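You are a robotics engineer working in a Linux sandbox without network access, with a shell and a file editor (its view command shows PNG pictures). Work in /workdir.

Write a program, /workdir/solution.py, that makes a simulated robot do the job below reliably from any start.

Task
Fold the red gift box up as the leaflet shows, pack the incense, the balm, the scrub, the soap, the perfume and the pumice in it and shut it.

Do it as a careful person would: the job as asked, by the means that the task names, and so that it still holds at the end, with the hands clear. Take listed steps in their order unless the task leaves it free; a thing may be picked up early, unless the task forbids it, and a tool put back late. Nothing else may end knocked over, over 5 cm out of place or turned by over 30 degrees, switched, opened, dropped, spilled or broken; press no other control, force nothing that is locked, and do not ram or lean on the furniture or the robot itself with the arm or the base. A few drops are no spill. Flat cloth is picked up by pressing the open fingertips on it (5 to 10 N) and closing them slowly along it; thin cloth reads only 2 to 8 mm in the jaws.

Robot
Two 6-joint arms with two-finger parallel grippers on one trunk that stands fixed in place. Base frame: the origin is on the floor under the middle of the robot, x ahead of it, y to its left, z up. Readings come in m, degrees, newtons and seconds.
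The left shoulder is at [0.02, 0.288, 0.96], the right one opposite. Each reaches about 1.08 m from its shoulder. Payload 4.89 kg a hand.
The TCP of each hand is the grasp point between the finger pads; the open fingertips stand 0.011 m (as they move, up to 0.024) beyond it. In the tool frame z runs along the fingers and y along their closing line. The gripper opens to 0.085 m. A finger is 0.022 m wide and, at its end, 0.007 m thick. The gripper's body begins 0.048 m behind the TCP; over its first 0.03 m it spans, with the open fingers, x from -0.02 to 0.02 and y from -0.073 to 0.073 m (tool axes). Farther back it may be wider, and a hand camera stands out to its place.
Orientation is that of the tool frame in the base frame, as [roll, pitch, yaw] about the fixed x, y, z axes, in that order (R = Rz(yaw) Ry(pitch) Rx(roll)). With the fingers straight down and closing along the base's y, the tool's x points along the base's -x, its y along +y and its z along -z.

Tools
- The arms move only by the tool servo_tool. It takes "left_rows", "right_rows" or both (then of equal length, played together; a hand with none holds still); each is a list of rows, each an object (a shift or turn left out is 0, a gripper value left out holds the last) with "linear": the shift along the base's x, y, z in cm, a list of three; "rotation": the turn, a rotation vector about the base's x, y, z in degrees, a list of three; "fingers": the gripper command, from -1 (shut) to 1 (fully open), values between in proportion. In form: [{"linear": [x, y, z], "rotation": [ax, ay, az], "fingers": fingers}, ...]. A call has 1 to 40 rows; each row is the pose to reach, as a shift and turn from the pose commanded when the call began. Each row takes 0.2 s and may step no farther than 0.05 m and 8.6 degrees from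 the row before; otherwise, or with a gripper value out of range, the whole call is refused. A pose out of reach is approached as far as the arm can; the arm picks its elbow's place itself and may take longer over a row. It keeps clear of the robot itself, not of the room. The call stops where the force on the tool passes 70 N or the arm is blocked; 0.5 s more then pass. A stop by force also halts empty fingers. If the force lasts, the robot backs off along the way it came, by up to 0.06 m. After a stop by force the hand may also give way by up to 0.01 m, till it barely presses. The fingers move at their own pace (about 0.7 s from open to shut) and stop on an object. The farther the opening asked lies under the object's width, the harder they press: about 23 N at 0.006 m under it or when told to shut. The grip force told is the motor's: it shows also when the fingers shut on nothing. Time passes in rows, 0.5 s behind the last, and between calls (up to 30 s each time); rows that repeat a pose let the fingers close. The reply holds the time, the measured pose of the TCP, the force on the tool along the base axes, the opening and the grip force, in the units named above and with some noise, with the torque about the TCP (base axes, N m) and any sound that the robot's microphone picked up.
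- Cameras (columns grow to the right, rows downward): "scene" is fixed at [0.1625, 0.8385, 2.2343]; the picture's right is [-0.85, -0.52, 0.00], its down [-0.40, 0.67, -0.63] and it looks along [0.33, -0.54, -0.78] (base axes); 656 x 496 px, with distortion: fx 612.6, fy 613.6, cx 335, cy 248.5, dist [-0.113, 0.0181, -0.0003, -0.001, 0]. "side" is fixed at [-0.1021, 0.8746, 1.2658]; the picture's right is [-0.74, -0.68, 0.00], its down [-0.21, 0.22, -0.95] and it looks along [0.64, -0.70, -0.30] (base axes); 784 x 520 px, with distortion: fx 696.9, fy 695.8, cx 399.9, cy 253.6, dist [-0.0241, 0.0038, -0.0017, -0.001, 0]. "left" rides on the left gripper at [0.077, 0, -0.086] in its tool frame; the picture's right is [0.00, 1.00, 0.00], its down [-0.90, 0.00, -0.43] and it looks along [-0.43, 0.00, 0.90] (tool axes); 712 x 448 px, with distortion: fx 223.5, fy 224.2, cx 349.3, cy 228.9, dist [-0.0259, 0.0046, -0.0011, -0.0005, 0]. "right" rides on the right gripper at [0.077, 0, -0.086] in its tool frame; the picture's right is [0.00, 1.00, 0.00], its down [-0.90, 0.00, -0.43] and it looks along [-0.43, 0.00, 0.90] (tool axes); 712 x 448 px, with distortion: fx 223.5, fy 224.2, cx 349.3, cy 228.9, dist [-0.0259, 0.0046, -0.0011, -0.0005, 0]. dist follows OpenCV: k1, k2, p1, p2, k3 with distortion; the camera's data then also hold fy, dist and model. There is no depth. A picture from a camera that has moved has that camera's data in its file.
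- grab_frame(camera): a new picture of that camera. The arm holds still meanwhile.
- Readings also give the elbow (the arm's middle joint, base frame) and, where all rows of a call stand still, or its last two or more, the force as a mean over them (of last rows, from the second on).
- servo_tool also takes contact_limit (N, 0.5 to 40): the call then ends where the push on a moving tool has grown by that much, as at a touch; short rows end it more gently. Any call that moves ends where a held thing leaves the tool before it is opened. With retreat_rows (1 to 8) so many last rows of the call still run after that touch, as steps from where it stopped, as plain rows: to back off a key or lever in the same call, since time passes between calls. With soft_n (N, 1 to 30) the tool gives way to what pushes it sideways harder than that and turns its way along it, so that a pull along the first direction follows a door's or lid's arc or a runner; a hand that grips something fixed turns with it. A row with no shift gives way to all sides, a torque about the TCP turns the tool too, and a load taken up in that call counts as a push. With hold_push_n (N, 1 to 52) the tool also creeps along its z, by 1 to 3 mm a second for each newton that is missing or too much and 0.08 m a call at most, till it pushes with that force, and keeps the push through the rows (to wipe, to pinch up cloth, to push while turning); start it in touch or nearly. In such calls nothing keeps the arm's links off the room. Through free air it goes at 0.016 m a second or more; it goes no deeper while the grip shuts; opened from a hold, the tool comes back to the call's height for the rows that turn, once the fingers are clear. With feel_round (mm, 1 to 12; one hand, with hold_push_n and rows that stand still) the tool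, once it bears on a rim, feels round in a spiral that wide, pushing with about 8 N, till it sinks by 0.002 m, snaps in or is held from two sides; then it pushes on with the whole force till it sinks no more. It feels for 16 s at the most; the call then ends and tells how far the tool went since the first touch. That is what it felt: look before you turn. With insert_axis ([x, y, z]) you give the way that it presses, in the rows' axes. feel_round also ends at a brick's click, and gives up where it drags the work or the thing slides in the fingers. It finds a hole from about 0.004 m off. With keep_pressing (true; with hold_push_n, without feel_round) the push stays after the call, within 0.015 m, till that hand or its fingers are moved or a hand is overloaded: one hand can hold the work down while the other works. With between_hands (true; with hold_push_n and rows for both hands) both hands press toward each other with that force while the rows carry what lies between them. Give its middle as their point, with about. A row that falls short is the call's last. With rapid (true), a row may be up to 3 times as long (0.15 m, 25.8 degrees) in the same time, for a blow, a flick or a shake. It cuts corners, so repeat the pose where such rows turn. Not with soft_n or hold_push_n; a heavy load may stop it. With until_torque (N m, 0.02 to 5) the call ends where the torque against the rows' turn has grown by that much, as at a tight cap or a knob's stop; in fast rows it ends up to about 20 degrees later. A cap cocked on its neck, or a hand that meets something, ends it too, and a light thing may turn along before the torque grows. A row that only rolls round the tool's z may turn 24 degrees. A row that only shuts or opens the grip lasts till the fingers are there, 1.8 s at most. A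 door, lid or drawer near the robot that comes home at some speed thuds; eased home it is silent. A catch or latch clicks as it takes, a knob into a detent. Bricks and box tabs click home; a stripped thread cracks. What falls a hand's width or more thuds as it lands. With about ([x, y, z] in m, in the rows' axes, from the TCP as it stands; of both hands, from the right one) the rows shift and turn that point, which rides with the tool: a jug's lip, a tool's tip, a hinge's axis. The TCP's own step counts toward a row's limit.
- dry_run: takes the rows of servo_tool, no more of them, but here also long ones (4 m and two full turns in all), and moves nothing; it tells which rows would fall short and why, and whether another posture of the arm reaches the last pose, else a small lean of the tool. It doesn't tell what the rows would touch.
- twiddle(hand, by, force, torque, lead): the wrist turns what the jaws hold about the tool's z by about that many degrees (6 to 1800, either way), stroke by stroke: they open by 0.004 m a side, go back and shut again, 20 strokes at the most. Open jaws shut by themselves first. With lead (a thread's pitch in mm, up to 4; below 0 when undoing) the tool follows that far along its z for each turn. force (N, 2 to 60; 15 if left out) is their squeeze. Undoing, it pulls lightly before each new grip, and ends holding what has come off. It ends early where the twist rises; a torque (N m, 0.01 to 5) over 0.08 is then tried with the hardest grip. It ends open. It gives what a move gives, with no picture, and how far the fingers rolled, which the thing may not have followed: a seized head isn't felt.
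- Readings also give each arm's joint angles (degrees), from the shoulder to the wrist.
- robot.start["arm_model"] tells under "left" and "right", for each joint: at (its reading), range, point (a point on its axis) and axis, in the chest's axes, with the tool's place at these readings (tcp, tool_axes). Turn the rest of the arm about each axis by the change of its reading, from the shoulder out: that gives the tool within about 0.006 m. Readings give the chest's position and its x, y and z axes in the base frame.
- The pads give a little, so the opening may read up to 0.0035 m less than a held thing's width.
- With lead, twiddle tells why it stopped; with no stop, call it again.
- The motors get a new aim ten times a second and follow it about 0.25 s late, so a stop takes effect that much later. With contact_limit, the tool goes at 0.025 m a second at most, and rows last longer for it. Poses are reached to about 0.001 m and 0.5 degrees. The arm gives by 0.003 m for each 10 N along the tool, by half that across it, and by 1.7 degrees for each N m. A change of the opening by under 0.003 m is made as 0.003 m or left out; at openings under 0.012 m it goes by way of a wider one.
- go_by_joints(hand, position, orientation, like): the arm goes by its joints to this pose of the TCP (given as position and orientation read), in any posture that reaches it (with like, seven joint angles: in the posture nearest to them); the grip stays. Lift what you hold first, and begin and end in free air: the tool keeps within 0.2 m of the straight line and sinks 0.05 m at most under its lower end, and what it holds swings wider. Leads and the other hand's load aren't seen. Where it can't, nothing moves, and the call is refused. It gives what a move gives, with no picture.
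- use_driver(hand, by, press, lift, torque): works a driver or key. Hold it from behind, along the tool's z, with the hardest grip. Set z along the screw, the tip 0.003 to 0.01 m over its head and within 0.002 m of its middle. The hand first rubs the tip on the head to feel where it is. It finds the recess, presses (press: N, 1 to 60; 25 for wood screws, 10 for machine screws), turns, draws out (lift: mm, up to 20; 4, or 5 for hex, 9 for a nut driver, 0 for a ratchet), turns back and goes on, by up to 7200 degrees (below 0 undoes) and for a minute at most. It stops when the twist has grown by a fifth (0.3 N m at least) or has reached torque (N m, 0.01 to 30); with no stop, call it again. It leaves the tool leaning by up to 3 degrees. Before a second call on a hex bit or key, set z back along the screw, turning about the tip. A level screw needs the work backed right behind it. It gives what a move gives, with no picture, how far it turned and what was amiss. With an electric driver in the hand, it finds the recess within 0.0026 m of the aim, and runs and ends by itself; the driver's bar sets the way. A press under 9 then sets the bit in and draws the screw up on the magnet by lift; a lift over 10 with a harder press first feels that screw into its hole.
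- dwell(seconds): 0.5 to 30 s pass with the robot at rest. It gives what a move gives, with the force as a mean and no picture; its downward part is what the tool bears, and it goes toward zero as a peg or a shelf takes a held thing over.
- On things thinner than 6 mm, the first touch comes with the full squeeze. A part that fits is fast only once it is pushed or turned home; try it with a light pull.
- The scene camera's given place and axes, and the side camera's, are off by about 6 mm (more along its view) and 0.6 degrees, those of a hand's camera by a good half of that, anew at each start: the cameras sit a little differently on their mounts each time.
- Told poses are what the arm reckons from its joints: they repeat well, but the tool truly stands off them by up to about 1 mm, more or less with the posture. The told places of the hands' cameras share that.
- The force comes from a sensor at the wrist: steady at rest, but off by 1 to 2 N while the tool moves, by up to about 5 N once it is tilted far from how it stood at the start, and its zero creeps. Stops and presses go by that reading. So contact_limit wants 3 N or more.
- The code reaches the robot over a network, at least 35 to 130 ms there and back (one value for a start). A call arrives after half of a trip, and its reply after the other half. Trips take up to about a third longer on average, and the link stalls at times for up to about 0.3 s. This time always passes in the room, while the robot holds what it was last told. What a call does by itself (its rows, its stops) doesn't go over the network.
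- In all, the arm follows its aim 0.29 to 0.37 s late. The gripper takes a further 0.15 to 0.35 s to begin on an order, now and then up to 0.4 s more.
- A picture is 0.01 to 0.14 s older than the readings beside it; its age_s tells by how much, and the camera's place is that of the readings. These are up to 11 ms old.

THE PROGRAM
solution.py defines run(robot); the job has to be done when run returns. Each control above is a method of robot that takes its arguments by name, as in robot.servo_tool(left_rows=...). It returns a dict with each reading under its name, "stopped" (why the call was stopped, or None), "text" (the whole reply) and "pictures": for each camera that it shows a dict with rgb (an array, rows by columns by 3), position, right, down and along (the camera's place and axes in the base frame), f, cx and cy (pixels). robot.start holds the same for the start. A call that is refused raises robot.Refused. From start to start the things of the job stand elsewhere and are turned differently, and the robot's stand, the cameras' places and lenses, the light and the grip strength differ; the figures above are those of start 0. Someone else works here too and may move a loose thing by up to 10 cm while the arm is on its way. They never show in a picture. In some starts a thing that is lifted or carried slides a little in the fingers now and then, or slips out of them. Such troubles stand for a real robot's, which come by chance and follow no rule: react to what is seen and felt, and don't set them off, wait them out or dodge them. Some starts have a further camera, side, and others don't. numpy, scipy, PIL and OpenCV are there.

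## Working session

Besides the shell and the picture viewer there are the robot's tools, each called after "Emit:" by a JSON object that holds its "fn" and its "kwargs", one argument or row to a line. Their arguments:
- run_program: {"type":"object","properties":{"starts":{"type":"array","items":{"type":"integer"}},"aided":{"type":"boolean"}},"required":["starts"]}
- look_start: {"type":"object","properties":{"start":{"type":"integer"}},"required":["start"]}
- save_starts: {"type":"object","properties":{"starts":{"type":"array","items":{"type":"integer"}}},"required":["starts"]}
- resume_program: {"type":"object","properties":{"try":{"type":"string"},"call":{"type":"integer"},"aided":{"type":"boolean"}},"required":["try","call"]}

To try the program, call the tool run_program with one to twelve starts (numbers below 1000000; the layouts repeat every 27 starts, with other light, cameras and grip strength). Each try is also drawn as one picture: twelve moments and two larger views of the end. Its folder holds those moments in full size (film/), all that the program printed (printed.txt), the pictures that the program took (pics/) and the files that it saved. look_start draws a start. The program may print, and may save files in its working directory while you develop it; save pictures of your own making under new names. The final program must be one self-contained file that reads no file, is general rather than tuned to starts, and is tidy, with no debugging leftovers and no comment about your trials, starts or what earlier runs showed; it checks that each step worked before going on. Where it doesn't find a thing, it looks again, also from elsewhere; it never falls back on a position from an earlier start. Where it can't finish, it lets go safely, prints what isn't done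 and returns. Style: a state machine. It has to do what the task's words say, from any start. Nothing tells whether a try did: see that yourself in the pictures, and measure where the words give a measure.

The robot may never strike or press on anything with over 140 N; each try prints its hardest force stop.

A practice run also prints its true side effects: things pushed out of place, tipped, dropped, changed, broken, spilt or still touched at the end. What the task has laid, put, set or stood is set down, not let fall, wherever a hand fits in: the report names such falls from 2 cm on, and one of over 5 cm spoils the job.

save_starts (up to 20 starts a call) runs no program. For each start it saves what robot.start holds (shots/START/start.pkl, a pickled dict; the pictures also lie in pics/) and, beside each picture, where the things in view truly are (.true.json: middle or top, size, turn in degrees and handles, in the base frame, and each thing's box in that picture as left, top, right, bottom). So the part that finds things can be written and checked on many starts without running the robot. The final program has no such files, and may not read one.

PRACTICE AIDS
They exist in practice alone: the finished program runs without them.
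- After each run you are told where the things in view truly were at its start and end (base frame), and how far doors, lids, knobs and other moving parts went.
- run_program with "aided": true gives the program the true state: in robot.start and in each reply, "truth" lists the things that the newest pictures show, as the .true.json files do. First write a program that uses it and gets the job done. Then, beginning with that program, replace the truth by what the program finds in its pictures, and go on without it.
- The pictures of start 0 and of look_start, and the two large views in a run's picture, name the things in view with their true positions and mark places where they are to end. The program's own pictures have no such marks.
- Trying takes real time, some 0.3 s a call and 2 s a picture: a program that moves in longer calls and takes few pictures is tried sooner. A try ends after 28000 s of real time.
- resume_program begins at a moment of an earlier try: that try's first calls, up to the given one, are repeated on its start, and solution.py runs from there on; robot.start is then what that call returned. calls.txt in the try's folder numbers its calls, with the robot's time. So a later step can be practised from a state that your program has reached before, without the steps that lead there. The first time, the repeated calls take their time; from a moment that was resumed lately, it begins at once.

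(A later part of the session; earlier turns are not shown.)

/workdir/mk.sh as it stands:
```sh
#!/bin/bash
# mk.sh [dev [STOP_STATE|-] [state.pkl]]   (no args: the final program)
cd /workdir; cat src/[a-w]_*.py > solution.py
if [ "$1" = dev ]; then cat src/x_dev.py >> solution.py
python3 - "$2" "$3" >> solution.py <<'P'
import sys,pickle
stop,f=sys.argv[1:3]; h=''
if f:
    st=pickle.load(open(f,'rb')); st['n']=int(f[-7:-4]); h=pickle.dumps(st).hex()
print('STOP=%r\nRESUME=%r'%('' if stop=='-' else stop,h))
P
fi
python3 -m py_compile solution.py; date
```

Emit:
{"fn": "run_program", "kwargs": {
  "starts": [127,128,129,130,131,132,133,134]
}}

```text
start 127: the program ran to its end; ended at 1024 s after 434 calls; force stops 0; side effects: none; picture: runs/051_start127/film.png
truly, at the start (base frame, m): red gift box middle [0.827, 0.004, 0.741], turned 166.0 degrees; incense middle [0.992, 0.246, 0.751], turned 44.0 degrees; red gift box inside top [0.827, 0.003, 0.743], turned 166.0 degrees; balm middle [0.643, 0.414, 0.751], turned 149.0 degrees; scrub middle [0.787, 0.406, 0.751], turned 14.0 degrees; soap middle [0.794, -0.378, 0.75], turned 30.0 degrees; perfume middle [0.871, -0.474, 0.751], turned -130.0 degrees; pumice middle [0.678, -0.383, 0.749], turned -122.0 degrees; red gift box lid flap middle [0.753, -0.29, 0.741], turned to 0.0 degrees (shut 90.0, open 0.0); red gift box lid middle [0.777, -0.197, 0.741], turned to 0.0 degrees (shut 90.0, open 0.0); red gift box right lid wing middle [0.663, -0.171, 0.741], turned to 0.0 degrees (shut 90.0, open 0.0); red gift box right front ear middle [0.731, 0.139, 0.741], turned to -0.0 degrees (shut 90.0, open 0.0); red gift box left lid wing middle [0.888, -0.228, 0.741], turned to 0.0 degrees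 (shut 90.0, open 0.0); red gift box back wall middle [0.801, -0.099, 0.741], turned to -0.0 degrees (shut 90.0, open 0.0); red gift box right side middle [0.705, 0.035, 0.741], turned to 0.0 degrees (shut 90.0, open 0.0); red gift box right back ear middle [0.679, -0.067, 0.741], turned to 0.0 degrees (shut 90.0, open 0.0)
truly, at the end (base frame, m): red gift box middle [0.701, 0.04, 0.741], turned -180.0 degrees; incense middle [0.753, 0.017, 0.754], turned -135.0 degrees; red gift box inside top [0.701, 0.038, 0.743], turned -180.0 degrees; balm middle [0.699, 0.01, 0.754], turned -30.0 degrees; scrub middle [0.645, 0.017, 0.754], turned -166.0 degrees; soap middle [0.75, 0.075, 0.753], turned 90.0 degrees; perfume middle [0.701, 0.072, 0.754], turned -90.0 degrees; pumice middle [0.652, 0.075, 0.752], turned -90.0 degrees; red gift box wall top middle [0.701, 0.118, 0.79], turned to 91.0 degrees (shut 90.0, open 0.0); red gift box front wall middle [0.701, 0.122, 0.766], turned to 89.4 degrees (shut 90.0, open 0.0); red gift box lid flap middle [0.701, 0.11, 0.77], turned to 87.0 degrees (shut 90.0, open 0.0); red gift box inner wall middle [0.701, 0.115, 0.766], turned to 88.2 degrees (shut 90.0, open 0.0); red gift box left front ear middle [0.773, 0.118, 0.766], turned to 89.6 degrees (shut 90.0, open 0.0); red gift box right front ear middle [0.629, 0.118, 0.766], turned to 89.6 degrees (shut 90.0, open 0.0)
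truly, parts that move: red gift box lid flap turns from 90 (shut) to 0 (open) degrees: 0 at the start, 0 to 104.3 on the way, 87 at the end; red gift box lid turns from 90 (shut) to 0 (open) degrees: 0 at the start, -0.8 to 92.7 on the way, 92.7 at the end; red gift box right lid wing turns from 90 (shut) to 0 (open) degrees: 0 at the start, 0 to 172 on the way, 90.2 at the end; red gift box right front ear turns from 90 (shut) to 0 (open) degrees: -0 at the start, -28.4 to 167.9 on the way, 89.6 at the end; red gift box left lid wing turns from 90 (shut) to 0 (open) degrees: 0 at the start, 0 to 172 on the way, 91.7 at the end; red gift box back wall turns from 90 (shut) to 0 (open) degrees: -0 at the start, -0 to 90.5 on the way, 87.4 at the end; red gift box right side turns from 90 (shut) to 0 (open) degrees: 0 at the start, 0 to 147.5 on the way, 89.5 at the end; red gift box right back ear turns from 90 (shut) to 0 (open) degrees: 0 at the start, -28.4 to 168.3 on the way, 89.4 at the end
Done: the box is folded, packed and shut.

start 128: the program ran to its end; ended at 1206 s after 523 calls; force stops 0; side effects: none; picture: runs/051_start128/film.png
truly, at the start (base frame, m): red gift box middle [0.836, -0.113, 0.741], turned 138.0 degrees; incense middle [0.972, 0.343, 0.751], turned -54.0 degrees; red gift box inside top [0.834, -0.114, 0.743], turned 138.0 degrees; balm middle [0.887, 0.324, 0.751], turned -111.0 degrees; scrub middle [0.757, 0.288, 0.751], turned -94.0 degrees; soap middle [0.857, -0.429, 0.75], turned -8.0 degrees; perfume middle [0.804, -0.508, 0.751], turned 154.0 degrees; pumice middle [1.029, -0.258, 0.749], turned -88.0 degrees; red gift box right lid wing middle [0.609, -0.192, 0.741], turned to 0.0 degrees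 (shut 90.0, open 0.0); red gift box lid flap middle [0.632, -0.338, 0.741], turned to 0.0 degrees (shut 90.0, open 0.0); red gift box lid middle [0.697, -0.267, 0.741], turned to -0.0 degrees (shut 90.0, open 0.0); red gift box right back ear middle [0.671, -0.107, 0.741], turned to 0.0 degrees (shut 90.0, open 0.0); red gift box back wall middle [0.764, -0.192, 0.741], turned to -0.0 degrees (shut 90.0, open 0.0); red gift box left lid wing middle [0.781, -0.347, 0.741], turned to 0.0 degrees (shut 90.0, open 0.0); red gift box right side middle [0.742, -0.028, 0.741], turned to 0.0 degrees (shut 90.0, open 0.0); red gift box left back ear middle [0.858, -0.276, 0.741], turned to 0.0 degrees (shut 90.0, open 0.0)
truly, at the end (base frame, m): red gift box middle [0.754, 0.041, 0.741], turned -180.0 degrees; incense middle [0.81, 0.018, 0.754], turned -54.0 degrees; red gift box inside top [0.754, 0.039, 0.743], turned -180.0 degrees; balm middle [0.756, 0.01, 0.754], turned 68.0 degrees; scrub middle [0.701, 0.018, 0.754], turned 86.0 degrees; soap middle [0.803, 0.074, 0.753], turned 90.0 degrees; perfume middle [0.754, 0.07, 0.754], turned -90.0 degrees; pumice middle [0.706, 0.074, 0.752], turned -90.0 degrees; red gift box wall top middle [0.753, 0.119, 0.79], turned to 91.8 degrees (shut 90.0, open 0.0); red gift box front wall middle [0.753, 0.122, 0.766], turned to 89.4 degrees (shut 90.0, open 0.0); red gift box lid flap middle [0.753, 0.111, 0.77], turned to 86.8 degrees (shut 90.0, open 0.0); red gift box right front ear middle [0.681, 0.119, 0.766], turned to 89.6 degrees (shut 90.0, open 0.0); red gift box inner wall middle [0.753, 0.115, 0.766], turned to 87.4 degrees (shut 90.0, open 0.0); red gift box left front ear middle [0.825, 0.119, 0.766], turned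 to 89.6 degrees (shut 90.0, open 0.0)
truly, parts that move: red gift box right lid wing turns from 90 (shut) to 0 (open) degrees: 0 at the start, 0 to 172 on the way, 91.2 at the end; red gift box lid flap turns from 90 (shut) to 0 (open) degrees: 0 at the start, 0 to 104.1 on the way, 86.8 at the end; red gift box lid turns from 90 (shut) to 0 (open) degrees: -0 at the start, -0.7 to 92.8 on the way, 92.8 at the end; red gift box right back ear turns from 90 (shut) to 0 (open) degrees: 0 at the start, -33.2 to 165.1 on the way, 89.4 at the end; red gift box back wall turns from 90 (shut) to 0 (open) degrees: -0 at the start, -0.1 to 90.5 on the way, 87.4 at the end; red gift box left lid wing turns from 90 (shut) to 0 (open) degrees: 0 at the start, 0 to 172 on the way, 90.9 at the end; red gift box right side turns from 90 (shut) to 0 (open) degrees: 0 at the start, -0.1 to 148.8 on the way, 89.6 at the end; red gift box left back ear turns from 90 (shut) to 0 (open) degrees: 0 at the start, -19.5 to 171.6 on the way, 89.5 at the end
Done: the box is folded, packed and shut.

start 129: the program ran to its end; ended at 1137 s after 503 calls; force stops 0; side effects: none; picture: runs/051_start129/film.png
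truly, at the start (base frame, m): red gift box middle [0.784, 0.067, 0.741], turned -166.0 degrees; incense middle [0.75, 0.321, 0.751], turned 31.0 degrees; red gift box inside top [0.785, 0.065, 0.743], turned -166.0 degrees; balm middle [0.901, 0.314, 0.751], turned 108.0 degrees; scrub middle [0.762, 0.442, 0.751], turned 33.0 degrees; soap middle [0.71, -0.313, 0.75], turned -97.0 degrees; perfume middle [0.839, -0.331, 0.751], turned -43.0 degrees; pumice middle [0.842, -0.442, 0.749], turned 107.0 degrees; red gift box inner wall middle [0.745, 0.223, 0.741], turned to -0.0 degrees (shut 90.0, open 0.0); red gift box wall top middle [0.752, 0.197, 0.741], turned to -0.0 degrees (shut 90.0, open 0.0); red gift box right lid wing middle [0.723, -0.166, 0.741], turned to 0.0 degrees (shut 90.0, open 0.0); red gift box front wall middle [0.759, 0.17, 0.741], turned to -0.0 degrees (shut 90.0, open 0.0); red gift box right back ear middle [0.687, -0.066, 0.741], turned to 0.0 degrees (shut 90.0, open 0.0); red gift box right front ear middle [0.636, 0.14, 0.741], turned to -0.0 degrees (shut 90.0, open 0.0); red gift box left front ear middle [0.881, 0.201, 0.741], turned to -0.0 degrees (shut 90.0, open 0.0); red gift box lid flap middle [0.857, -0.228, 0.741], turned to 0.0 degrees (shut 90.0, open 0.0)
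truly, at the end (base frame, m): red gift box middle [0.754, 0.04, 0.741], turned 180.0 degrees; incense middle [0.809, 0.016, 0.754], turned -147.0 degrees; red gift box inside top [0.754, 0.038, 0.743], turned 180.0 degrees; balm middle [0.754, 0.008, 0.754], turned -73.0 degrees; scrub middle [0.7, 0.017, 0.754], turned -147.0 degrees; soap middle [0.804, 0.075, 0.753], turned -90.0 degrees; perfume middle [0.754, 0.07, 0.754], turned 90.0 degrees; pumice middle [0.705, 0.074, 0.752], turned -90.0 degrees; red gift box wall top middle [0.754, 0.119, 0.79], turned to 91.4 degrees (shut 90.0, open 0.0); red gift box front wall middle [0.754, 0.122, 0.766], turned to 89.4 degrees (shut 90.0, open 0.0); red gift box lid flap middle [0.754, 0.11, 0.77], turned to 86.9 degrees (shut 90.0, open 0.0); red gift box right front ear middle [0.681, 0.119, 0.766], turned to 89.6 degrees (shut 90.0, open 0.0); red gift box inner wall middle [0.754, 0.115, 0.766], turned to 87.8 degrees (shut 90.0, open 0.0); red gift box left front ear middle [0.826, 0.118, 0.765], turned to 89.6 degrees (shut 90.0, open 0.0)
truly, parts that move: red gift box inner wall turns from 90 (shut) to 0 (open) degrees: -0 at the start, -0 to 110.8 on the way, 87.8 at the end; red gift box wall top turns from 90 (shut) to 0 (open) degrees: -0 at the start, -0 to 95 on the way, 91.4 at the end; red gift box right lid wing turns from 90 (shut) to 0 (open) degrees: 0 at the start, 0 to 172 on the way, 91.1 at the end; red gift box front wall turns from 90 (shut) to 0 (open) degrees: -0 at the start, -0 to 90.9 on the way, 89.4 at the end; red gift box right back ear turns from 90 (shut) to 0 (open) degrees: 0 at the start, -32.8 to 165.9 on the way, 89.4 at the end; red gift box right front ear turns from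 90 (shut) to 0 (open) degrees: -0 at the start, -32.9 to 167.6 on the way, 89.6 at the end; red gift box left front ear turns from 90 (shut) to 0 (open) degrees: -0 at the start, -23 to 167.3 on the way, 89.6 at the end; red gift box lid flap turns from 90 (shut) to 0 (open) degrees: 0 at the start, 0 to 102.7 on the way, 86.9 at the end
Trouble in packing the six things: the incense is not between the fingers
Done: the box is folded, packed and shut.

start 130: the program ran to its end; ended at 1196 s after 526 calls; force stops 0; side effects: none; picture: runs/051_start130/film.png
truly, at the start (base frame, m): red gift box middle [0.747, -0.129, 0.741], turned 147.0 degrees; incense middle [0.851, 0.198, 0.751], turned 19.0 degrees; red gift box inside top [0.746, -0.13, 0.743], turned 147.0 degrees; balm middle [0.672, 0.179, 0.751], turned -76.0 degrees; scrub middle [0.925, 0.093, 0.751], turned 23.0 degrees; soap middle [0.74, -0.522, 0.75], turned 115.0 degrees; perfume middle [0.867, -0.381, 0.751], turned 138.0 degrees; pumice middle [0.902, -0.523, 0.749], turned -99.0 degrees; red gift box right front ear middle [0.699, 0.03, 0.741], turned to -0.0 degrees (shut 90.0, open 0.0); red gift box right side middle [0.641, -0.061, 0.741], turned to 0.0 degrees (shut 90.0, open 0.0); red gift box right lid wing middle [0.536, -0.243, 0.741], turned to 0.0 degrees (shut 90.0, open 0.0); red gift box wall top middle [0.82, -0.016, 0.741], turned to -0.0 degrees (shut 90.0, open 0.0); red gift box front wall middle [0.805, -0.039, 0.741], turned to -0.0 degrees (shut 90.0, open 0.0); red gift box inner wall middle [0.834, 0.007, 0.741], turned to -0.0 degrees (shut 90.0, open 0.0); red gift box lid flap middle [0.583, -0.384, 0.741], turned to 0.0 degrees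 (shut 90.0, open 0.0); red gift box lid middle [0.635, -0.303, 0.741], turned to -0.0 degrees (shut 90.0, open 0.0)
truly, at the end (base frame, m): red gift box middle [0.7, 0.041, 0.741], turned -180.0 degrees; incense middle [0.752, 0.02, 0.754], turned -161.0 degrees; red gift box inside top [0.7, 0.039, 0.743], turned -180.0 degrees; balm middle [0.698, 0.012, 0.754], turned 105.0 degrees; scrub middle [0.643, 0.019, 0.754], turned -156.0 degrees; soap middle [0.748, 0.077, 0.753], turned -90.0 degrees; perfume middle [0.699, 0.074, 0.754], turned -90.0 degrees; pumice middle [0.65, 0.076, 0.752], turned -90.0 degrees; red gift box wall top middle [0.7, 0.12, 0.79], turned to 90.9 degrees (shut 90.0, open 0.0); red gift box front wall middle [0.7, 0.123, 0.766], turned to 89.4 degrees (shut 90.0, open 0.0); red gift box lid flap middle [0.7, 0.111, 0.77], turned to 86.9 degrees (shut 90.0, open 0.0); red gift box inner wall middle [0.7, 0.116, 0.766], turned to 88.3 degrees (shut 90.0, open 0.0); red gift box left front ear middle [0.772, 0.12, 0.766], turned to 89.6 degrees (shut 90.0, open 0.0); red gift box right front ear middle [0.627, 0.119, 0.766], turned to 89.6 degrees (shut 90.0, open 0.0)
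truly, parts that move: red gift box right front ear turns from 90 (shut) to 0 (open) degrees: -0 at the start, -30.2 to 167.9 on the way, 89.6 at the end; red gift box right side turns from 90 (shut) to 0 (open) degrees: 0 at the start, 0 to 148 on the way, 89.5 at the end; red gift box right lid wing turns from 90 (shut) to 0 (open) degrees: 0 at the start, 0 to 172 on the way, 90 at the end; red gift box wall top turns from 90 (shut) to 0 (open) degrees: -0 at the start, -0 to 95.1 on the way, 90.9 at the end; red gift box front wall turns from 90 (shut) to 0 (open) degrees: -0 at the start, -0.1 to 90.9 on the way, 89.4 at the end; red gift box inner wall turns from 90 (shut) to 0 (open) degrees: -0 at the start, -0 to 110.9 on the way, 88.3 at the end; red gift box lid flap turns from 90 (shut) to 0 (open) degrees: 0 at the start, 0 to 102.4 on the way, 86.9 at the end; red gift box lid turns from 90 (shut) to 0 (open) degrees: -0 at the start, -0.8 to 92.7 on the way, 92.7 at the end
Trouble in raising the back wall: the box lies away from its place
Trouble in packing the six things: the soap is not between the fingers
Trouble in packing the six things: stopped in row 2 (right hand): the held thing left the tool; the commanded pose is now the measured one
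Done: the box is folded, packed and shut.

start 131: the program ran to its end; ended at 1140 s after 479 calls; force stops 0; side effects: none; picture: runs/051_start131/film.png
truly, at the start (base frame, m): red gift box middle [0.829, 0.105, 0.741], turned 160.0 degrees; incense middle [0.774, 0.347, 0.751], turned -160.0 degrees; red gift box inside top [0.828, 0.103, 0.743], turned 160.0 degrees; balm middle [1.056, 0.421, 0.751], turned -161.0 degrees; scrub middle [0.963, 0.375, 0.751], turned 1.0 degrees; soap middle [0.788, -0.381, 0.75], turned -81.0 degrees; perfume middle [0.681, -0.384, 0.751], turned 118.0 degrees; pumice middle [0.759, -0.277, 0.749], turned 38.0 degrees; red gift box right lid wing middle [0.646, -0.052, 0.741], turned to 0.0 degrees (shut 90.0, open 0.0); red gift box lid flap middle [0.722, -0.18, 0.741], turned to 0.0 degrees (shut 90.0, open 0.0); red gift box lid middle [0.756, -0.089, 0.741], turned to 0.0 degrees (shut 90.0, open 0.0); red gift box right back ear middle [0.674, 0.05, 0.741], turned to 0.0 degrees (shut 90.0, open 0.0); red gift box back wall middle [0.791, 0.005, 0.741], turned to 0.0 degrees (shut 90.0, open 0.0)
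truly, at the end (base frame, m): red gift box middle [0.754, 0.041, 0.741], turned 180.0 degrees; incense middle [0.808, 0.018, 0.754], turned 20.0 degrees; red gift box inside top [0.754, 0.039, 0.743], turned 180.0 degrees; balm middle [0.754, 0.01, 0.754], turned 19.0 degrees; scrub middle [0.701, 0.018, 0.754], turned -179.0 degrees; soap middle [0.804, 0.076, 0.753], turned 90.0 degrees; perfume middle [0.755, 0.073, 0.754], turned -91.0 degrees; pumice middle [0.706, 0.074, 0.752], turned 90.0 degrees; red gift box wall top middle [0.754, 0.119, 0.79], turned to 90.8 degrees (shut 90.0, open 0.0); red gift box front wall middle [0.754, 0.123, 0.766], turned to 89.4 degrees (shut 90.0, open 0.0); red gift box right front ear middle [0.682, 0.119, 0.766], turned to 89.6 degrees (shut 90.0, open 0.0); red gift box lid flap middle [0.754, 0.111, 0.77], turned to 86.9 degrees (shut 90.0, open 0.0); red gift box inner wall middle [0.754, 0.115, 0.766], turned to 88.4 degrees (shut 90.0, open 0.0); red gift box left front ear middle [0.826, 0.119, 0.766], turned to 89.6 degrees (shut 90.0, open 0.0)
truly, parts that move: red gift box right lid wing turns from 90 (shut) to 0 (open) degrees: 0 at the start, 0 to 172 on the way, 90.3 at the end; red gift box lid flap turns from 90 (shut) to 0 (open) degrees: 0 at the start, 0 to 107.5 on the way, 86.9 at the end; red gift box lid turns from 90 (shut) to 0 (open) degrees: 0 at the start, -0.7 to 92.8 on the way, 92.8 at the end; red gift box right back ear turns from 90 (shut) to 0 (open) degrees: 0 at the start, -32.9 to 165.3 on the way, 89.4 at the end; red gift box back wall turns from 90 (shut) to 0 (open) degrees: 0 at the start, -0.1 to 90.5 on the way, 87.4 at the end; red gift box right front ear turns from 90 (shut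) to 0 (open) degrees: -0 at the start, -32.9 to 166.9 on the way, 89.6 at the end; red gift box right side turns from 90 (shut) to 0 (open) degrees: 0 at the start, 0 to 148.7 on the way, 89.5 at the end; red gift box front wall turns from 90 (shut) to 0 (open) degrees: -0 at the start, -0 to 90.6 on the way, 89.4 at the end
Done: the box is folded, packed and shut.

start 132: the program ran to its end; ended at 1102 s after 480 calls; force stops 0; side effects: none; picture: runs/051_start132/film.png
truly, at the start (base frame, m): red gift box middle [0.795, 0.016, 0.741], turned -178.0 degrees; incense middle [0.791, 0.279, 0.751], turned -53.0 degrees; red gift box inside top [0.795, 0.014, 0.743], turned -178.0 degrees; balm middle [0.696, 0.303, 0.751], turned 175.0 degrees; scrub middle [0.634, 0.177, 0.751], turned -42.0 degrees; soap middle [0.676, -0.51, 0.75], turned -139.0 degrees; perfume middle [0.621, -0.307, 0.751], turned -76.0 degrees; pumice middle [0.885, -0.464, 0.749], turned 39.0 degrees; red gift box right front ear middle [0.666, 0.12, 0.741], turned to -0.0 degrees (shut 90.0, open 0.0); red gift box right lid wing middle [0.686, -0.198, 0.741], turned to 0.0 degrees (shut 90.0, open 0.0); red gift box inner wall middle [0.79, 0.178, 0.741], turned to -0.0 degrees (shut 90.0, open 0.0); red gift box wall top middle [0.791, 0.15, 0.741], turned to -0.0 degrees (shut 90.0, open 0.0); red gift box right side middle [0.669, 0.012, 0.741], turned to 0.0 degrees (shut 90.0, open 0.0); red gift box front wall middle [0.792, 0.122, 0.741], turned to -0.0 degrees (shut 90.0, open 0.0); red gift box right back ear middle [0.672, -0.093, 0.741], turned to 0.0 degrees (shut 90.0, open 0.0); red gift box lid flap middle [0.804, -0.288, 0.741], turned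 to 0.0 degrees (shut 90.0, open 0.0)
truly, at the end (base frame, m): red gift box middle [0.701, 0.041, 0.741], turned 180.0 degrees; incense middle [0.756, 0.019, 0.754], turned 130.0 degrees; red gift box inside top [0.701, 0.039, 0.743], turned 180.0 degrees; balm middle [0.7, 0.011, 0.754], turned -8.0 degrees; scrub middle [0.644, 0.019, 0.754], turned 138.0 degrees; soap middle [0.751, 0.076, 0.753], turned -90.0 degrees; perfume middle [0.701, 0.072, 0.754], turned 90.0 degrees; pumice middle [0.652, 0.076, 0.752], turned 89.0 degrees; red gift box wall top middle [0.701, 0.12, 0.79], turned to 90.9 degrees (shut 90.0, open 0.0); red gift box front wall middle [0.701, 0.123, 0.766], turned to 89.4 degrees (shut 90.0, open 0.0); red gift box lid flap middle [0.701, 0.111, 0.77], turned to 86.9 degrees (shut 90.0, open 0.0); red gift box inner wall middle [0.701, 0.116, 0.766], turned to 88.2 degrees (shut 90.0, open 0.0); red gift box left front ear middle [0.773, 0.119, 0.766], turned to 89.6 degrees (shut 90.0, open 0.0); red gift box right front ear middle [0.628, 0.119, 0.766], turned to 89.6 degrees (shut 90.0, open 0.0)
truly, parts that move: red gift box right front ear turns from 90 (shut) to 0 (open) degrees: -0 at the start, -35.9 to 167.4 on the way, 89.6 at the end; red gift box right lid wing turns from 90 (shut) to 0 (open) degrees: 0 at the start, 0 to 172 on the way, 89.9 at the end; red gift box inner wall turns from 90 (shut) to 0 (open) degrees: -0 at the start, -0 to 111.4 on the way, 88.2 at the end; red gift box wall top turns from 90 (shut) to 0 (open) degrees: -0 at the start, -0 to 95 on the way, 90.9 at the end; red gift box right side turns from 90 (shut) to 0 (open) degrees: 0 at the start, 0 to 149.5 on the way, 89.5 at the end; red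 gift box front wall turns from 90 (shut) to 0 (open) degrees: -0 at the start, -0.1 to 91.2 on the way, 89.4 at the end; red gift box right back ear turns from 90 (shut) to 0 (open) degrees: 0 at the start, -35.9 to 165.5 on the way, 89.4 at the end; red gift box lid flap turns from 90 (shut) to 0 (open) degrees: 0 at the start, 0 to 103.9 on the way, 86.9 at the end
Done: the box is folded, packed and shut.

start 133: the program ran to its end; ended at 1273 s after 554 calls; force stops 0; side effects: none; picture: runs/051_start133/film.png
truly, at the start (base frame, m): red gift box middle [0.815, -0.097, 0.741], turned 153.0 degrees; incense middle [0.734, 0.22, 0.751], turned 165.0 degrees; red gift box inside top [0.814, -0.099, 0.743], turned 153.0 degrees; balm middle [0.943, 0.264, 0.751], turned -53.0 degrees; scrub middle [0.929, 0.174, 0.751], turned -58.0 degrees; soap middle [0.99, -0.26, 0.75], turned 109.0 degrees; perfume middle [0.717, -0.54, 0.751], turned 100.0 degrees; pumice middle [0.895, -0.466, 0.749], turned 67.0 degrees; red gift box right lid wing middle [0.617, -0.234, 0.741], turned to 0.0 degrees (shut 90.0, open 0.0); red gift box lid flap middle [0.679, -0.369, 0.741], turned to 0.0 degrees (shut 90.0, open 0.0); red gift box lid middle [0.722, -0.283, 0.741], turned to 0.0 degrees (shut 90.0, open 0.0); red gift box right back ear middle [0.655, -0.135, 0.741], turned to 0.0 degrees (shut 90.0, open 0.0); red gift box back wall middle [0.767, -0.192, 0.741], turned to -0.0 degrees (shut 90.0, open 0.0); red gift box left lid wing middle [0.824, -0.337, 0.741], turned to 0.0 degrees (shut 90.0, open 0.0); red gift box right front ear middle [0.75, 0.055, 0.741], turned to -0.0 degrees (shut 90.0, open 0.0); red gift box right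 side middle [0.702, -0.041, 0.741], turned to 0.0 degrees (shut 90.0, open 0.0)
truly, at the end (base frame, m): red gift box middle [0.753, 0.041, 0.741], turned 180.0 degrees; incense middle [0.807, 0.019, 0.754], turned -99.0 degrees; red gift box inside top [0.753, 0.04, 0.743], turned 180.0 degrees; balm middle [0.753, 0.012, 0.754], turned 127.0 degrees; scrub middle [0.699, 0.02, 0.754], turned 81.0 degrees; soap middle [0.802, 0.077, 0.753], turned 90.0 degrees; perfume middle [0.753, 0.074, 0.754], turned -91.0 degrees; pumice middle [0.703, 0.076, 0.752], turned 90.0 degrees; red gift box wall top middle [0.753, 0.12, 0.79], turned to 92.3 degrees (shut 90.0, open 0.0); red gift box front wall middle [0.753, 0.123, 0.766], turned to 89.4 degrees (shut 90.0, open 0.0); red gift box lid flap middle [0.753, 0.112, 0.77], turned to 86.9 degrees (shut 90.0, open 0.0); red gift box right front ear middle [0.68, 0.12, 0.766], turned to 89.6 degrees (shut 90.0, open 0.0); red gift box inner wall middle [0.753, 0.116, 0.766], turned to 86.9 degrees (shut 90.0, open 0.0); red gift box left front ear middle [0.824, 0.12, 0.766], turned to 89.6 degrees (shut 90.0, open 0.0)
truly, parts that move: red gift box right lid wing turns from 90 (shut) to 0 (open) degrees: 0 at the start, 0 to 172 on the way, 91 at the end; red gift box lid flap turns from 90 (shut) to 0 (open) degrees: 0 at the start, 0 to 106.4 on the way, 86.9 at the end; red gift box lid turns from 90 (shut) to 0 (open) degrees: 0 at the start, -0.7 to 92.8 on the way, 92.8 at the end; red gift box right back ear turns from 90 (shut) to 0 (open) degrees: 0 at the start, -30.7 to 166.2 on the way, 89.4 at the end; red gift box back wall turns from 90 (shut) to 0 (open) degrees: -0 at the start, -0 to 90.5 on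 the way, 87.4 at the end; red gift box left lid wing turns from 90 (shut) to 0 (open) degrees: 0 at the start, 0 to 172 on the way, 90.6 at the end; red gift box right front ear turns from 90 (shut) to 0 (open) degrees: -0 at the start, -30.7 to 166.8 on the way, 89.6 at the end; red gift box right side turns from 90 (shut) to 0 (open) degrees: 0 at the start, 0 to 148.1 on the way, 89.7 at the end
Trouble in packing the six things: stopped in row 8 (left hand): the held thing left the tool; the commanded pose is now the measured one
Trouble in packing the six things: stopped in row 14 (left hand): the held thing left the tool; the commanded pose is now the measured one
Trouble in packing the six things: stopped in row 9 (left hand): the held thing left the tool; the commanded pose is now the measured one
Trouble in packing the six things: stopped in row 8 (right hand): the held thing left the tool; the commanded pose is now the measured one
Done: the box is folded, packed and shut.

start 134: the program ran to its end; ended at 1080 s after 462 calls; force stops 0; side effects: none; picture: runs/051_start134/film.png
truly, at the start (base frame, m): red gift box middle [0.796, 0.051, 0.741], turned 159.0 degrees; incense middle [0.664, 0.354, 0.751], turned -37.0 degrees; red gift box inside top [0.795, 0.05, 0.743], turned 159.0 degrees; balm middle [1.012, 0.282, 0.751], turned -62.0 degrees; scrub middle [0.922, 0.271, 0.751], turned -112.0 degrees; soap middle [0.677, -0.453, 0.75], turned 172.0 degrees; perfume middle [0.943, -0.284, 0.751], turned 120.0 degrees; pumice middle [0.791, -0.333, 0.749], turned -49.0 degrees; red gift box lid flap middle [0.687, -0.232, 0.741], turned to 0.0 degrees (shut 90.0, open 0.0); red gift box right lid wing middle [0.612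, -0.103, 0.741], turned to 0.0 degrees (shut 90.0, open 0.0); red gift box lid middle [0.722, -0.142, 0.741], turned to 0.0 degrees (shut 90.0, open 0.0); red gift box right back ear middle [0.641, -0.002, 0.741], turned to 0.0 degrees (shut 90.0, open 0.0); red gift box back wall middle [0.758, -0.048, 0.741], turned to -0.0 degrees (shut 90.0, open 0.0); red gift box left lid wing middle [0.829, -0.187, 0.741], turned to 0.0 degrees (shut 90.0, open 0.0)
truly, at the end (base frame, m): red gift box middle [0.701, 0.04, 0.741], turned -180.0 degrees; incense middle [0.755, 0.017, 0.754], turned 143.0 degrees; red gift box inside top [0.701, 0.038, 0.743], turned -180.0 degrees; balm middle [0.701, 0.009, 0.754], turned 118.0 degrees; scrub middle [0.647, 0.017, 0.754], turned 67.0 degrees; soap middle [0.749, 0.075, 0.753], turned -90.0 degrees; perfume middle [0.699, 0.071, 0.754], turned -90.0 degrees; pumice middle [0.65, 0.079, 0.752], turned 90.0 degrees; red gift box wall top middle [0.701, 0.118, 0.79], turned to 91.1 degrees (shut 90.0, open 0.0); red gift box front wall middle [0.701, 0.122, 0.766], turned to 89.4 degrees (shut 90.0, open 0.0); red gift box lid flap middle [0.701, 0.11, 0.77], turned to 86.8 degrees (shut 90.0, open 0.0); red gift box inner wall middle [0.701, 0.114, 0.766], turned to 88.0 degrees (shut 90.0, open 0.0); red gift box left front ear middle [0.772, 0.118, 0.766], turned to 89.6 degrees (shut 90.0, open 0.0); red gift box right front ear middle [0.628, 0.118, 0.766], turned to 89.6 degrees (shut 90.0, open 0.0)
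truly, parts that move: red gift box lid flap turns from 90 (shut) to 0 (open) degrees: 0 at the start, 0 to 106.2 on the way, 86.8 at the end; red gift box right lid wing turns from 90 (shut) to 0 (open) degrees: 0 at the start, 0 to 172 on the way, 90.2 at the end; red gift box lid turns from 90 (shut) to 0 (open) degrees: 0 at the start, -0.7 to 92.8 on the way, 92.8 at the end; red gift box right back ear turns from 90 (shut) to 0 (open) degrees: 0 at the start, -33.2 to 165.7 on the way, 89.4 at the end; red gift box back wall turns from 90 (shut) to 0 (open) degrees: -0 at the start, -0.1 to 90.5 on the way, 87.4 at the end; red gift box left lid wing turns from 90 (shut) to 0 (open) degrees: 0 at the start, 0 to 172 on the way, 91.6 at the end; red gift box right front ear turns from 90 (shut) to 0 (open) degrees: -0 at the start, -33.2 to 167.5 on the way, 89.6 at the end; red gift box right side turns from 90 (shut) to 0 (open) degrees: 0 at the start, 0 to 148.7 on the way, 89.6 at the end
Done: the box is folded, packed and shut.
```

View /workdir/runs/051_start133/film.png

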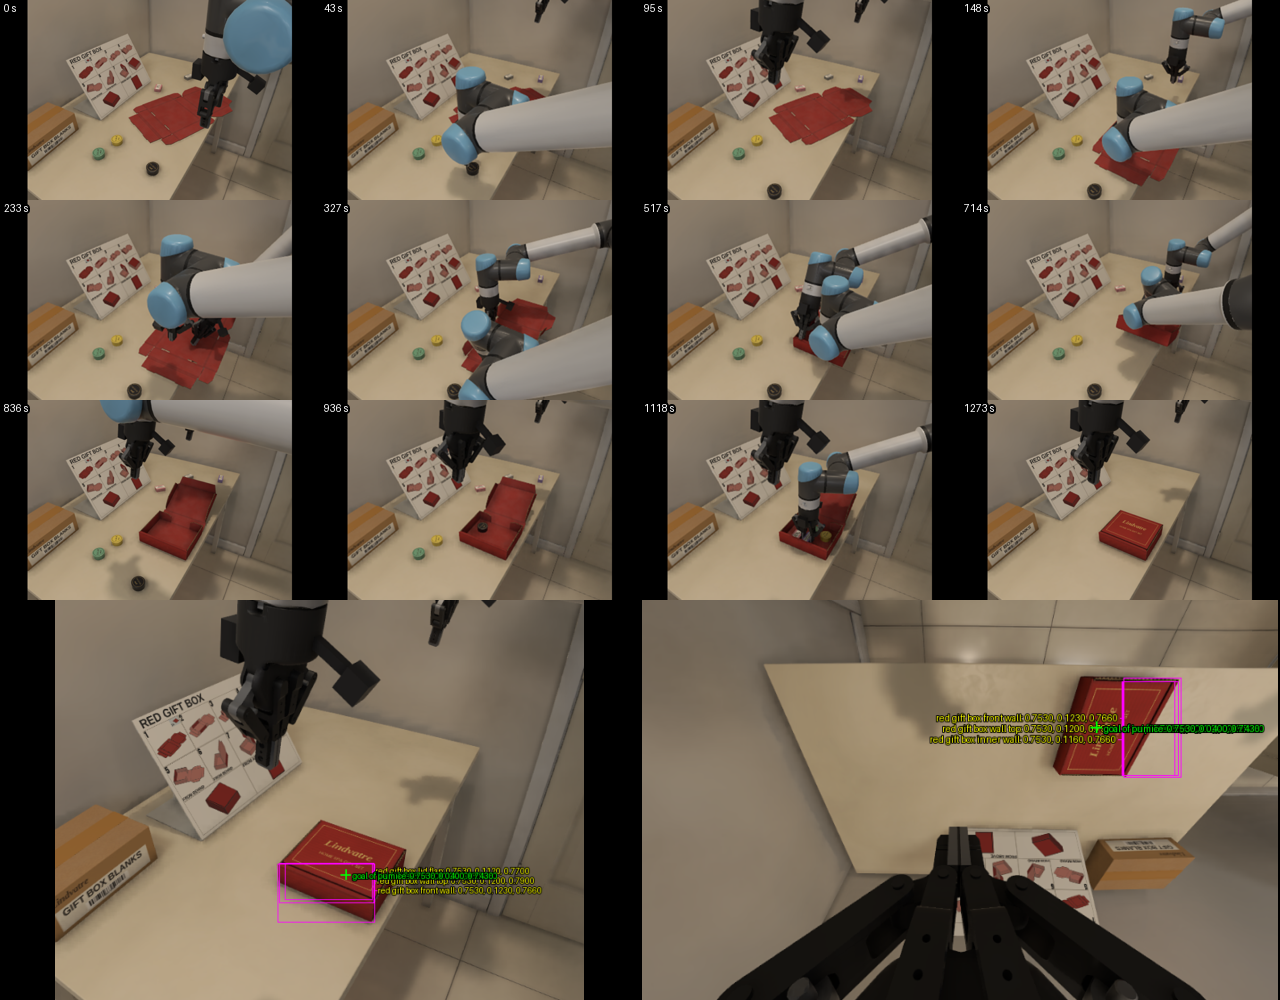

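```bash
cd /workdir; md5sum solution.py runs/051_start133/solution.py; ls runs/051_start133 runs/051_start133/film
```

```text
39dec49274bf0edbb725f767f9af9f18  solution.py
39dec49274bf0edbb725f767f9af9f18  runs/051_start133/solution.py
runs/051_start133:
calls.txt
film
film.png
pics
printed.txt
solution.py

runs/051_start133/film:
00_0s.png
01_43s.png
02_95s.png
03_148s.png
04_233s.png
05_327s.png
06_517s.png
07_714s.png
08_836s.png
09_936s.png
10_1118s.png
11_1273s.png
```

```bash
cd /workdir && for d in runs/04[4-9]_start*; do grep -n -E "(set_down|take).*left the|TROUBLE.*(slipped|left the tool|came down)" -B1 -A1 $d/log.txt 2>/dev/null | grep -v '^--' | cut -c1-190 | sed "s#^#${d#runs/} #" ; done | head -50; grep -c . runs/051_start133/calls.txt
```

```text
045_start11 411- 389   843   . take<pack l F[ 1. -0. -1.] w44.7 scrub[0.861, 0.445, 0.781] 
045_start11 412: 390   847   . set_down<pack l F[ 1. -0.  0.] w0.0 scrub[0.78, 0.272, 0.751] row 15 (left hand): the held thing left the tool; the comma
045_start11 413- 391   853   . touch<withdraw l F[ 1. -0. -1.] w0.0  
045_start11 414: 391   853 TROUBLE pack stopped in row 15 (left hand): the held thing left the tool; the commanded pose is now the measured one -> survey
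045_start11 415- 392   858   . overview<survey l F[ 1. -0. -0.] w0.0 r F[-1.  0. -0.] w0.0  
045_start16 43-  33    71   . take<shift_item r F[0. 1. 0.] w28.0  
045_start16 44:  34    72   . take<shift_item r F[ 0.  1. -0.] w0.0  row 2 (right hand): the held thing left the tool; the comma
045_start16 45-  35    75   . touch<withdraw r F[-1.  1. -0.] w0.0  
045_start16 46:  35    75 TROUBLE clear stopped in row 2 (right hand): the held thing left the tool; the commanded pose is now the measured one -> survey
045_start16 47-  36    80   . overview<survey l F[ 0.  0. -0.] w0.0 r F[-0.  1.  0.] w0.0  
045_start23 426- 403   880   . take<pack r F[-1. -1.  0.] w27.9 perfume[0.68, -0.383, 0.781] 
045_start23 427: 404   882   . set_down<pack r F[-1. -1.  1.] w0.0 perfume[0.688, -0.342, 0.751] row 7 (right hand): the held thing left the tool; the comma
045_start23 428- 405   887   . touch<withdraw r F[-1. -0.  1.] w0.0  
045_start23 429: 405   887 TROUBLE pack stopped in row 7 (right hand): the held thing left the tool; the commanded pose is now the measured one -> survey
045_start23 430- 406   890   . overview<survey l F[-1. -1.  1.] w0.0 r F[-0. -1.  1.] w0.0  
046_start18 404- 381   826   . touch<set_down r F[0. 1. 0.] w35.8 soap[0.728, -0.611, 0.754] row 6 (right hand): TOUCH as muc
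046_start18 405: 381   826 TROUBLE pack the soap came down on something -> survey
046_start18 406- 382   831   . overview<survey l F[-0. -0. -0.] w0.0 r F[ 1.  0. -0.] w35.8 soap[0.722, -0.3, 1.129] 
554
```

```bash
cd /workdir && cp solution.py bak/solution_051.py && ./mk.sh dev
```

```text
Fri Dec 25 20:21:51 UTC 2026
```

Emit:
{"fn": "run_program", "kwargs": {
  "starts": [133],
  "aided": true
}}

```text
start 133: the program ran to its end; ended at 1156 s after 496 calls; force stops 0; side effects: none; picture: runs/052_start133/film.png
truly, at the start (base frame, m): red gift box middle [0.815, -0.097, 0.741], turned 153.0 degrees; incense middle [0.734, 0.22, 0.751], turned 165.0 degrees; red gift box inside top [0.814, -0.099, 0.743], turned 153.0 degrees; balm middle [0.943, 0.264, 0.751], turned -53.0 degrees; scrub middle [0.929, 0.174, 0.751], turned -58.0 degrees; soap middle [0.99, -0.26, 0.75], turned 109.0 degrees; perfume middle [0.717, -0.54, 0.751], turned 100.0 degrees; pumice middle [0.895, -0.466, 0.749], turned 67.0 degrees; red gift box right lid wing middle [0.617, -0.234, 0.741], turned to 0.0 degrees (shut 90.0, open 0.0); red gift box lid flap middle [0.679, -0.369, 0.741], turned to 0.0 degrees (shut 90.0, open 0.0); red gift box lid middle [0.722, -0.283, 0.741], turned to 0.0 degrees (shut 90.0, open 0.0); red gift box right back ear middle [0.655, -0.135, 0.741], turned to 0.0 degrees (shut 90.0, open 0.0); red gift box back wall middle [0.767, -0.192, 0.741], turned to -0.0 degrees (shut 90.0, open 0.0); red gift box left lid wing middle [0.824, -0.337, 0.741], turned to 0.0 degrees (shut 90.0, open 0.0); red gift box right front ear middle [0.75, 0.055, 0.741], turned to -0.0 degrees (shut 90.0, open 0.0); red gift box right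 side middle [0.702, -0.041, 0.741], turned to 0.0 degrees (shut 90.0, open 0.0)
truly, at the end (base frame, m): red gift box middle [0.753, 0.041, 0.741], turned 180.0 degrees; incense middle [0.809, 0.019, 0.754], turned -11.0 degrees; red gift box inside top [0.753, 0.04, 0.743], turned 180.0 degrees; balm middle [0.754, 0.012, 0.754], turned 126.0 degrees; scrub middle [0.699, 0.02, 0.754], turned 122.0 degrees; soap middle [0.803, 0.077, 0.753], turned 90.0 degrees; perfume middle [0.753, 0.075, 0.754], turned -90.0 degrees; pumice middle [0.704, 0.077, 0.752], turned 89.0 degrees; red gift box wall top middle [0.753, 0.12, 0.791], turned to 90.5 degrees (shut 90.0, open 0.0); red gift box front wall middle [0.753, 0.123, 0.766], turned to 89.4 degrees (shut 90.0, open 0.0); red gift box right front ear middle [0.681, 0.12, 0.766], turned to 89.6 degrees (shut 90.0, open 0.0); red gift box lid flap middle [0.753, 0.112, 0.77], turned to 86.8 degrees (shut 90.0, open 0.0); red gift box inner wall middle [0.753, 0.116, 0.766], turned to 88.7 degrees (shut 90.0, open 0.0); red gift box left front ear middle [0.825, 0.12, 0.766], turned to 89.6 degrees (shut 90.0, open 0.0)
truly, parts that move: red gift box right lid wing turns from 90 (shut) to 0 (open) degrees: 0 at the start, 0 to 172 on the way, 90.9 at the end; red gift box lid flap turns from 90 (shut) to 0 (open) degrees: 0 at the start, 0 to 105.3 on the way, 86.8 at the end; red gift box lid turns from 90 (shut) to 0 (open) degrees: 0 at the start, -0.8 to 92.8 on the way, 92.8 at the end; red gift box right back ear turns from 90 (shut) to 0 (open) degrees: 0 at the start, -30.8 to 166.7 on the way, 89.4 at the end; red gift box back wall turns from 90 (shut) to 0 (open) degrees: -0 at the start, -0.1 to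 90.5 on the way, 87.4 at the end; red gift box left lid wing turns from 90 (shut) to 0 (open) degrees: 0 at the start, 0 to 172 on the way, 90.5 at the end; red gift box right front ear turns from 90 (shut) to 0 (open) degrees: -0 at the start, -30.9 to 167.5 on the way, 89.6 at the end; red gift box right side turns from 90 (shut) to 0 (open) degrees: 0 at the start, 0 to 148.1 on the way, 89.5 at the end
Trouble in raising the back wall: the box lies away from its place
Trouble in packing the six things: stopped in row 10 (left hand): the held thing left the tool; the commanded pose is now the measured one
Done: the box is folded, packed and shut.
```

```bash
cd /workdir && grep -n -E "left the tool" -B4 -A3 runs/052_start133/log.txt | cut -c1-200 | head -30; grep -E "set_down<|take<" runs/052_start133/log.txt | cut -c1-150 | grep -v "touch<\|grip<" | head -40
```

```text
368- 348   826   . touch<take l F[-0.  0.  1.] w66.7  
369- 349   828   . grip<take l F[-0.  0.  1.] w45.0  
370- 350   829   . take<pack l F[-0.  0.  0.] w45.0  
371- 351   830   . take<pack l F[-1. -0. -1.] w45.0 incense[0.738, 0.325, 0.781] 
372: 352   833   . set_down<pack l F[-1. -0.  0.] w0.0 incense[0.744, 0.236, 0.751] row 10 (left hand): the held thing left the tool; the comma
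373- 353   835   . put_back<withdraw l F[-0. -0. -0.] w0.0  
374- 354   841   . touch<withdraw l F[-1.  0. -1.] w0.0  
375: 354   841 TROUBLE pack stopped in row 10 (left hand): the held thing left the tool; the commanded pose is now the measured one -> survey
376- 355   845   . overview<survey l F[-0.  0.  0.] w0.0 r F[-0. -0.  0.] w0.0  
377- 357   845 track 2 [0.7534 0.0403 0.7399] -90.5 err [ 0.4  1.1 -0.1] -0.50 n302 mv 0.8  
378- 358   848   . overview<survey l F[-1.  1.  1.] w0.0 r F[-0. -1. -0.] w0.0  
  17    43   . take<shift_item l F[ 0.  0. -0.] w67.3  
  20    49   . take<shift_item l F[1. 1. 2.] w45.0  
  21    50   . take<shift_item l F[ 0.  1. -2.] w45.0 incense[0.734, 0.219, 0.78] 
  22    53   . set_down<shift_item l F[ 0.  0. -0.] w45.0 incense[0.737, 0.325, 0.787] 
  26    61   . set_down<shift_item l F[ 0.  0. -0.] w50.8  
  30    72   . take<shift_item r F[-0. -0. -0.] w74.4  
  33    79   . take<shift_item r F[-0. -0.  1.] w52.1  
  34    80   . take<shift_item r F[-0. -0. -0.] w52.1 soap[0.989, -0.256, 0.78] 
  35    84   . set_down<shift_item r F[-0. -0. -0.] w52.1 soap[0.979, -0.261, 0.786] 
  39    91   . set_down<shift_item r F[ 0. -1. -0.] w57.7  
 347   823   . take<pack l F[-1.  0.  0.] w66.7  
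 350   829   . take<pack l F[-0.  0.  0.] w45.0  
 351   830   . take<pack l F[-1. -0. -1.] w45.0 incense[0.738, 0.325, 0.781] 
 352   833   . set_down<pack l F[-1. -0.  0.] w0.0 incense[0.744, 0.236, 0.751] row 10 (left hand): the held thing left the tool; the comma
 367   870   . take<pack l F[-1.  0.  0.] w67.6  
 370   876   . take<pack l F[-1. -0.  0.] w44.3  
 371   877   . take<pack l F[-1. -0. -1.] w44.3 incense[0.744, 0.238, 0.781] 
 372   883   . set_down<pack l F[-1. -0. -0.] w44.3 incense[0.804, 0.037, 0.821] 
 373   885   . set_down<pack l F[-1. -0. -0.] w44.3 incense[0.81, 0.018, 0.82] 
 377   894   . set_down<pack l F[-1.  0. -0.] w50.8  
 385   908   . take<pack l F[-1. -0. -1.] w66.7  
 388   915   . take<pack l F[-1. -0.  0.] w45.0  
 389   916   . take<pack l F[-1. -0. -1.] w45.0 balm[0.944, 0.265, 0.781] 
 390   921   . set_down<pack l F[-1. -0. -0.] w45.0 balm[0.77, 0.031, 0.812] 
 391   923   . set_down<pack l F[-1. -0. -1.] w45.0 balm[0.755, 0.01, 0.811] 
 395   932   . set_down<pack l F[-1. -0. -1.] w50.8  
 403   947   . take<pack l F[-1.  0. -1.] w67.3  
 406   953   . take<pack l F[-1. -0. -0.] w45.0  
 407   954   . take<pack l F[-1. -0. -1.] w45.0 scrub[0.929, 0.175, 0.781] 
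 408   960   . set_down<pack l F[-1. -1. -1.] w45.0 scrub[0.718, 0.032, 0.82] 
 409   962   . set_down<pack l F[-1.  0. -1.] w45.0 scrub[0.699, 0.019, 0.82] 
 413   970   . set_down<pack l F[-1.  0. -1.] w50.8  
 421   986   . take<pack r F[-0. -0. -0.] w58.0  
 424   992   . take<pack r F[-0. -0.  0.] w36.0  
 425   993   . take<pack r F[-0. -1. -1.] w36.0 soap[0.979, -0.261, 0.78] 
 426   998   . set_down<pack r F[-0.  0. -1.] w36.0 soap[0.802, 0.074, 0.818] 
 430  1006   . set_down<pack r F[-0.  0. -1.] w41.5  
 437  1018   . take<pack r F[ 0. -1. -0.] w49.9  
 440  1024   . take<pack r F[ 1. -1.  1.] w27.9  
 441  1025   . take<pack r F[ 0. -1. -1.] w27.9 perfume[0.716, -0.54, 0.781] 
```

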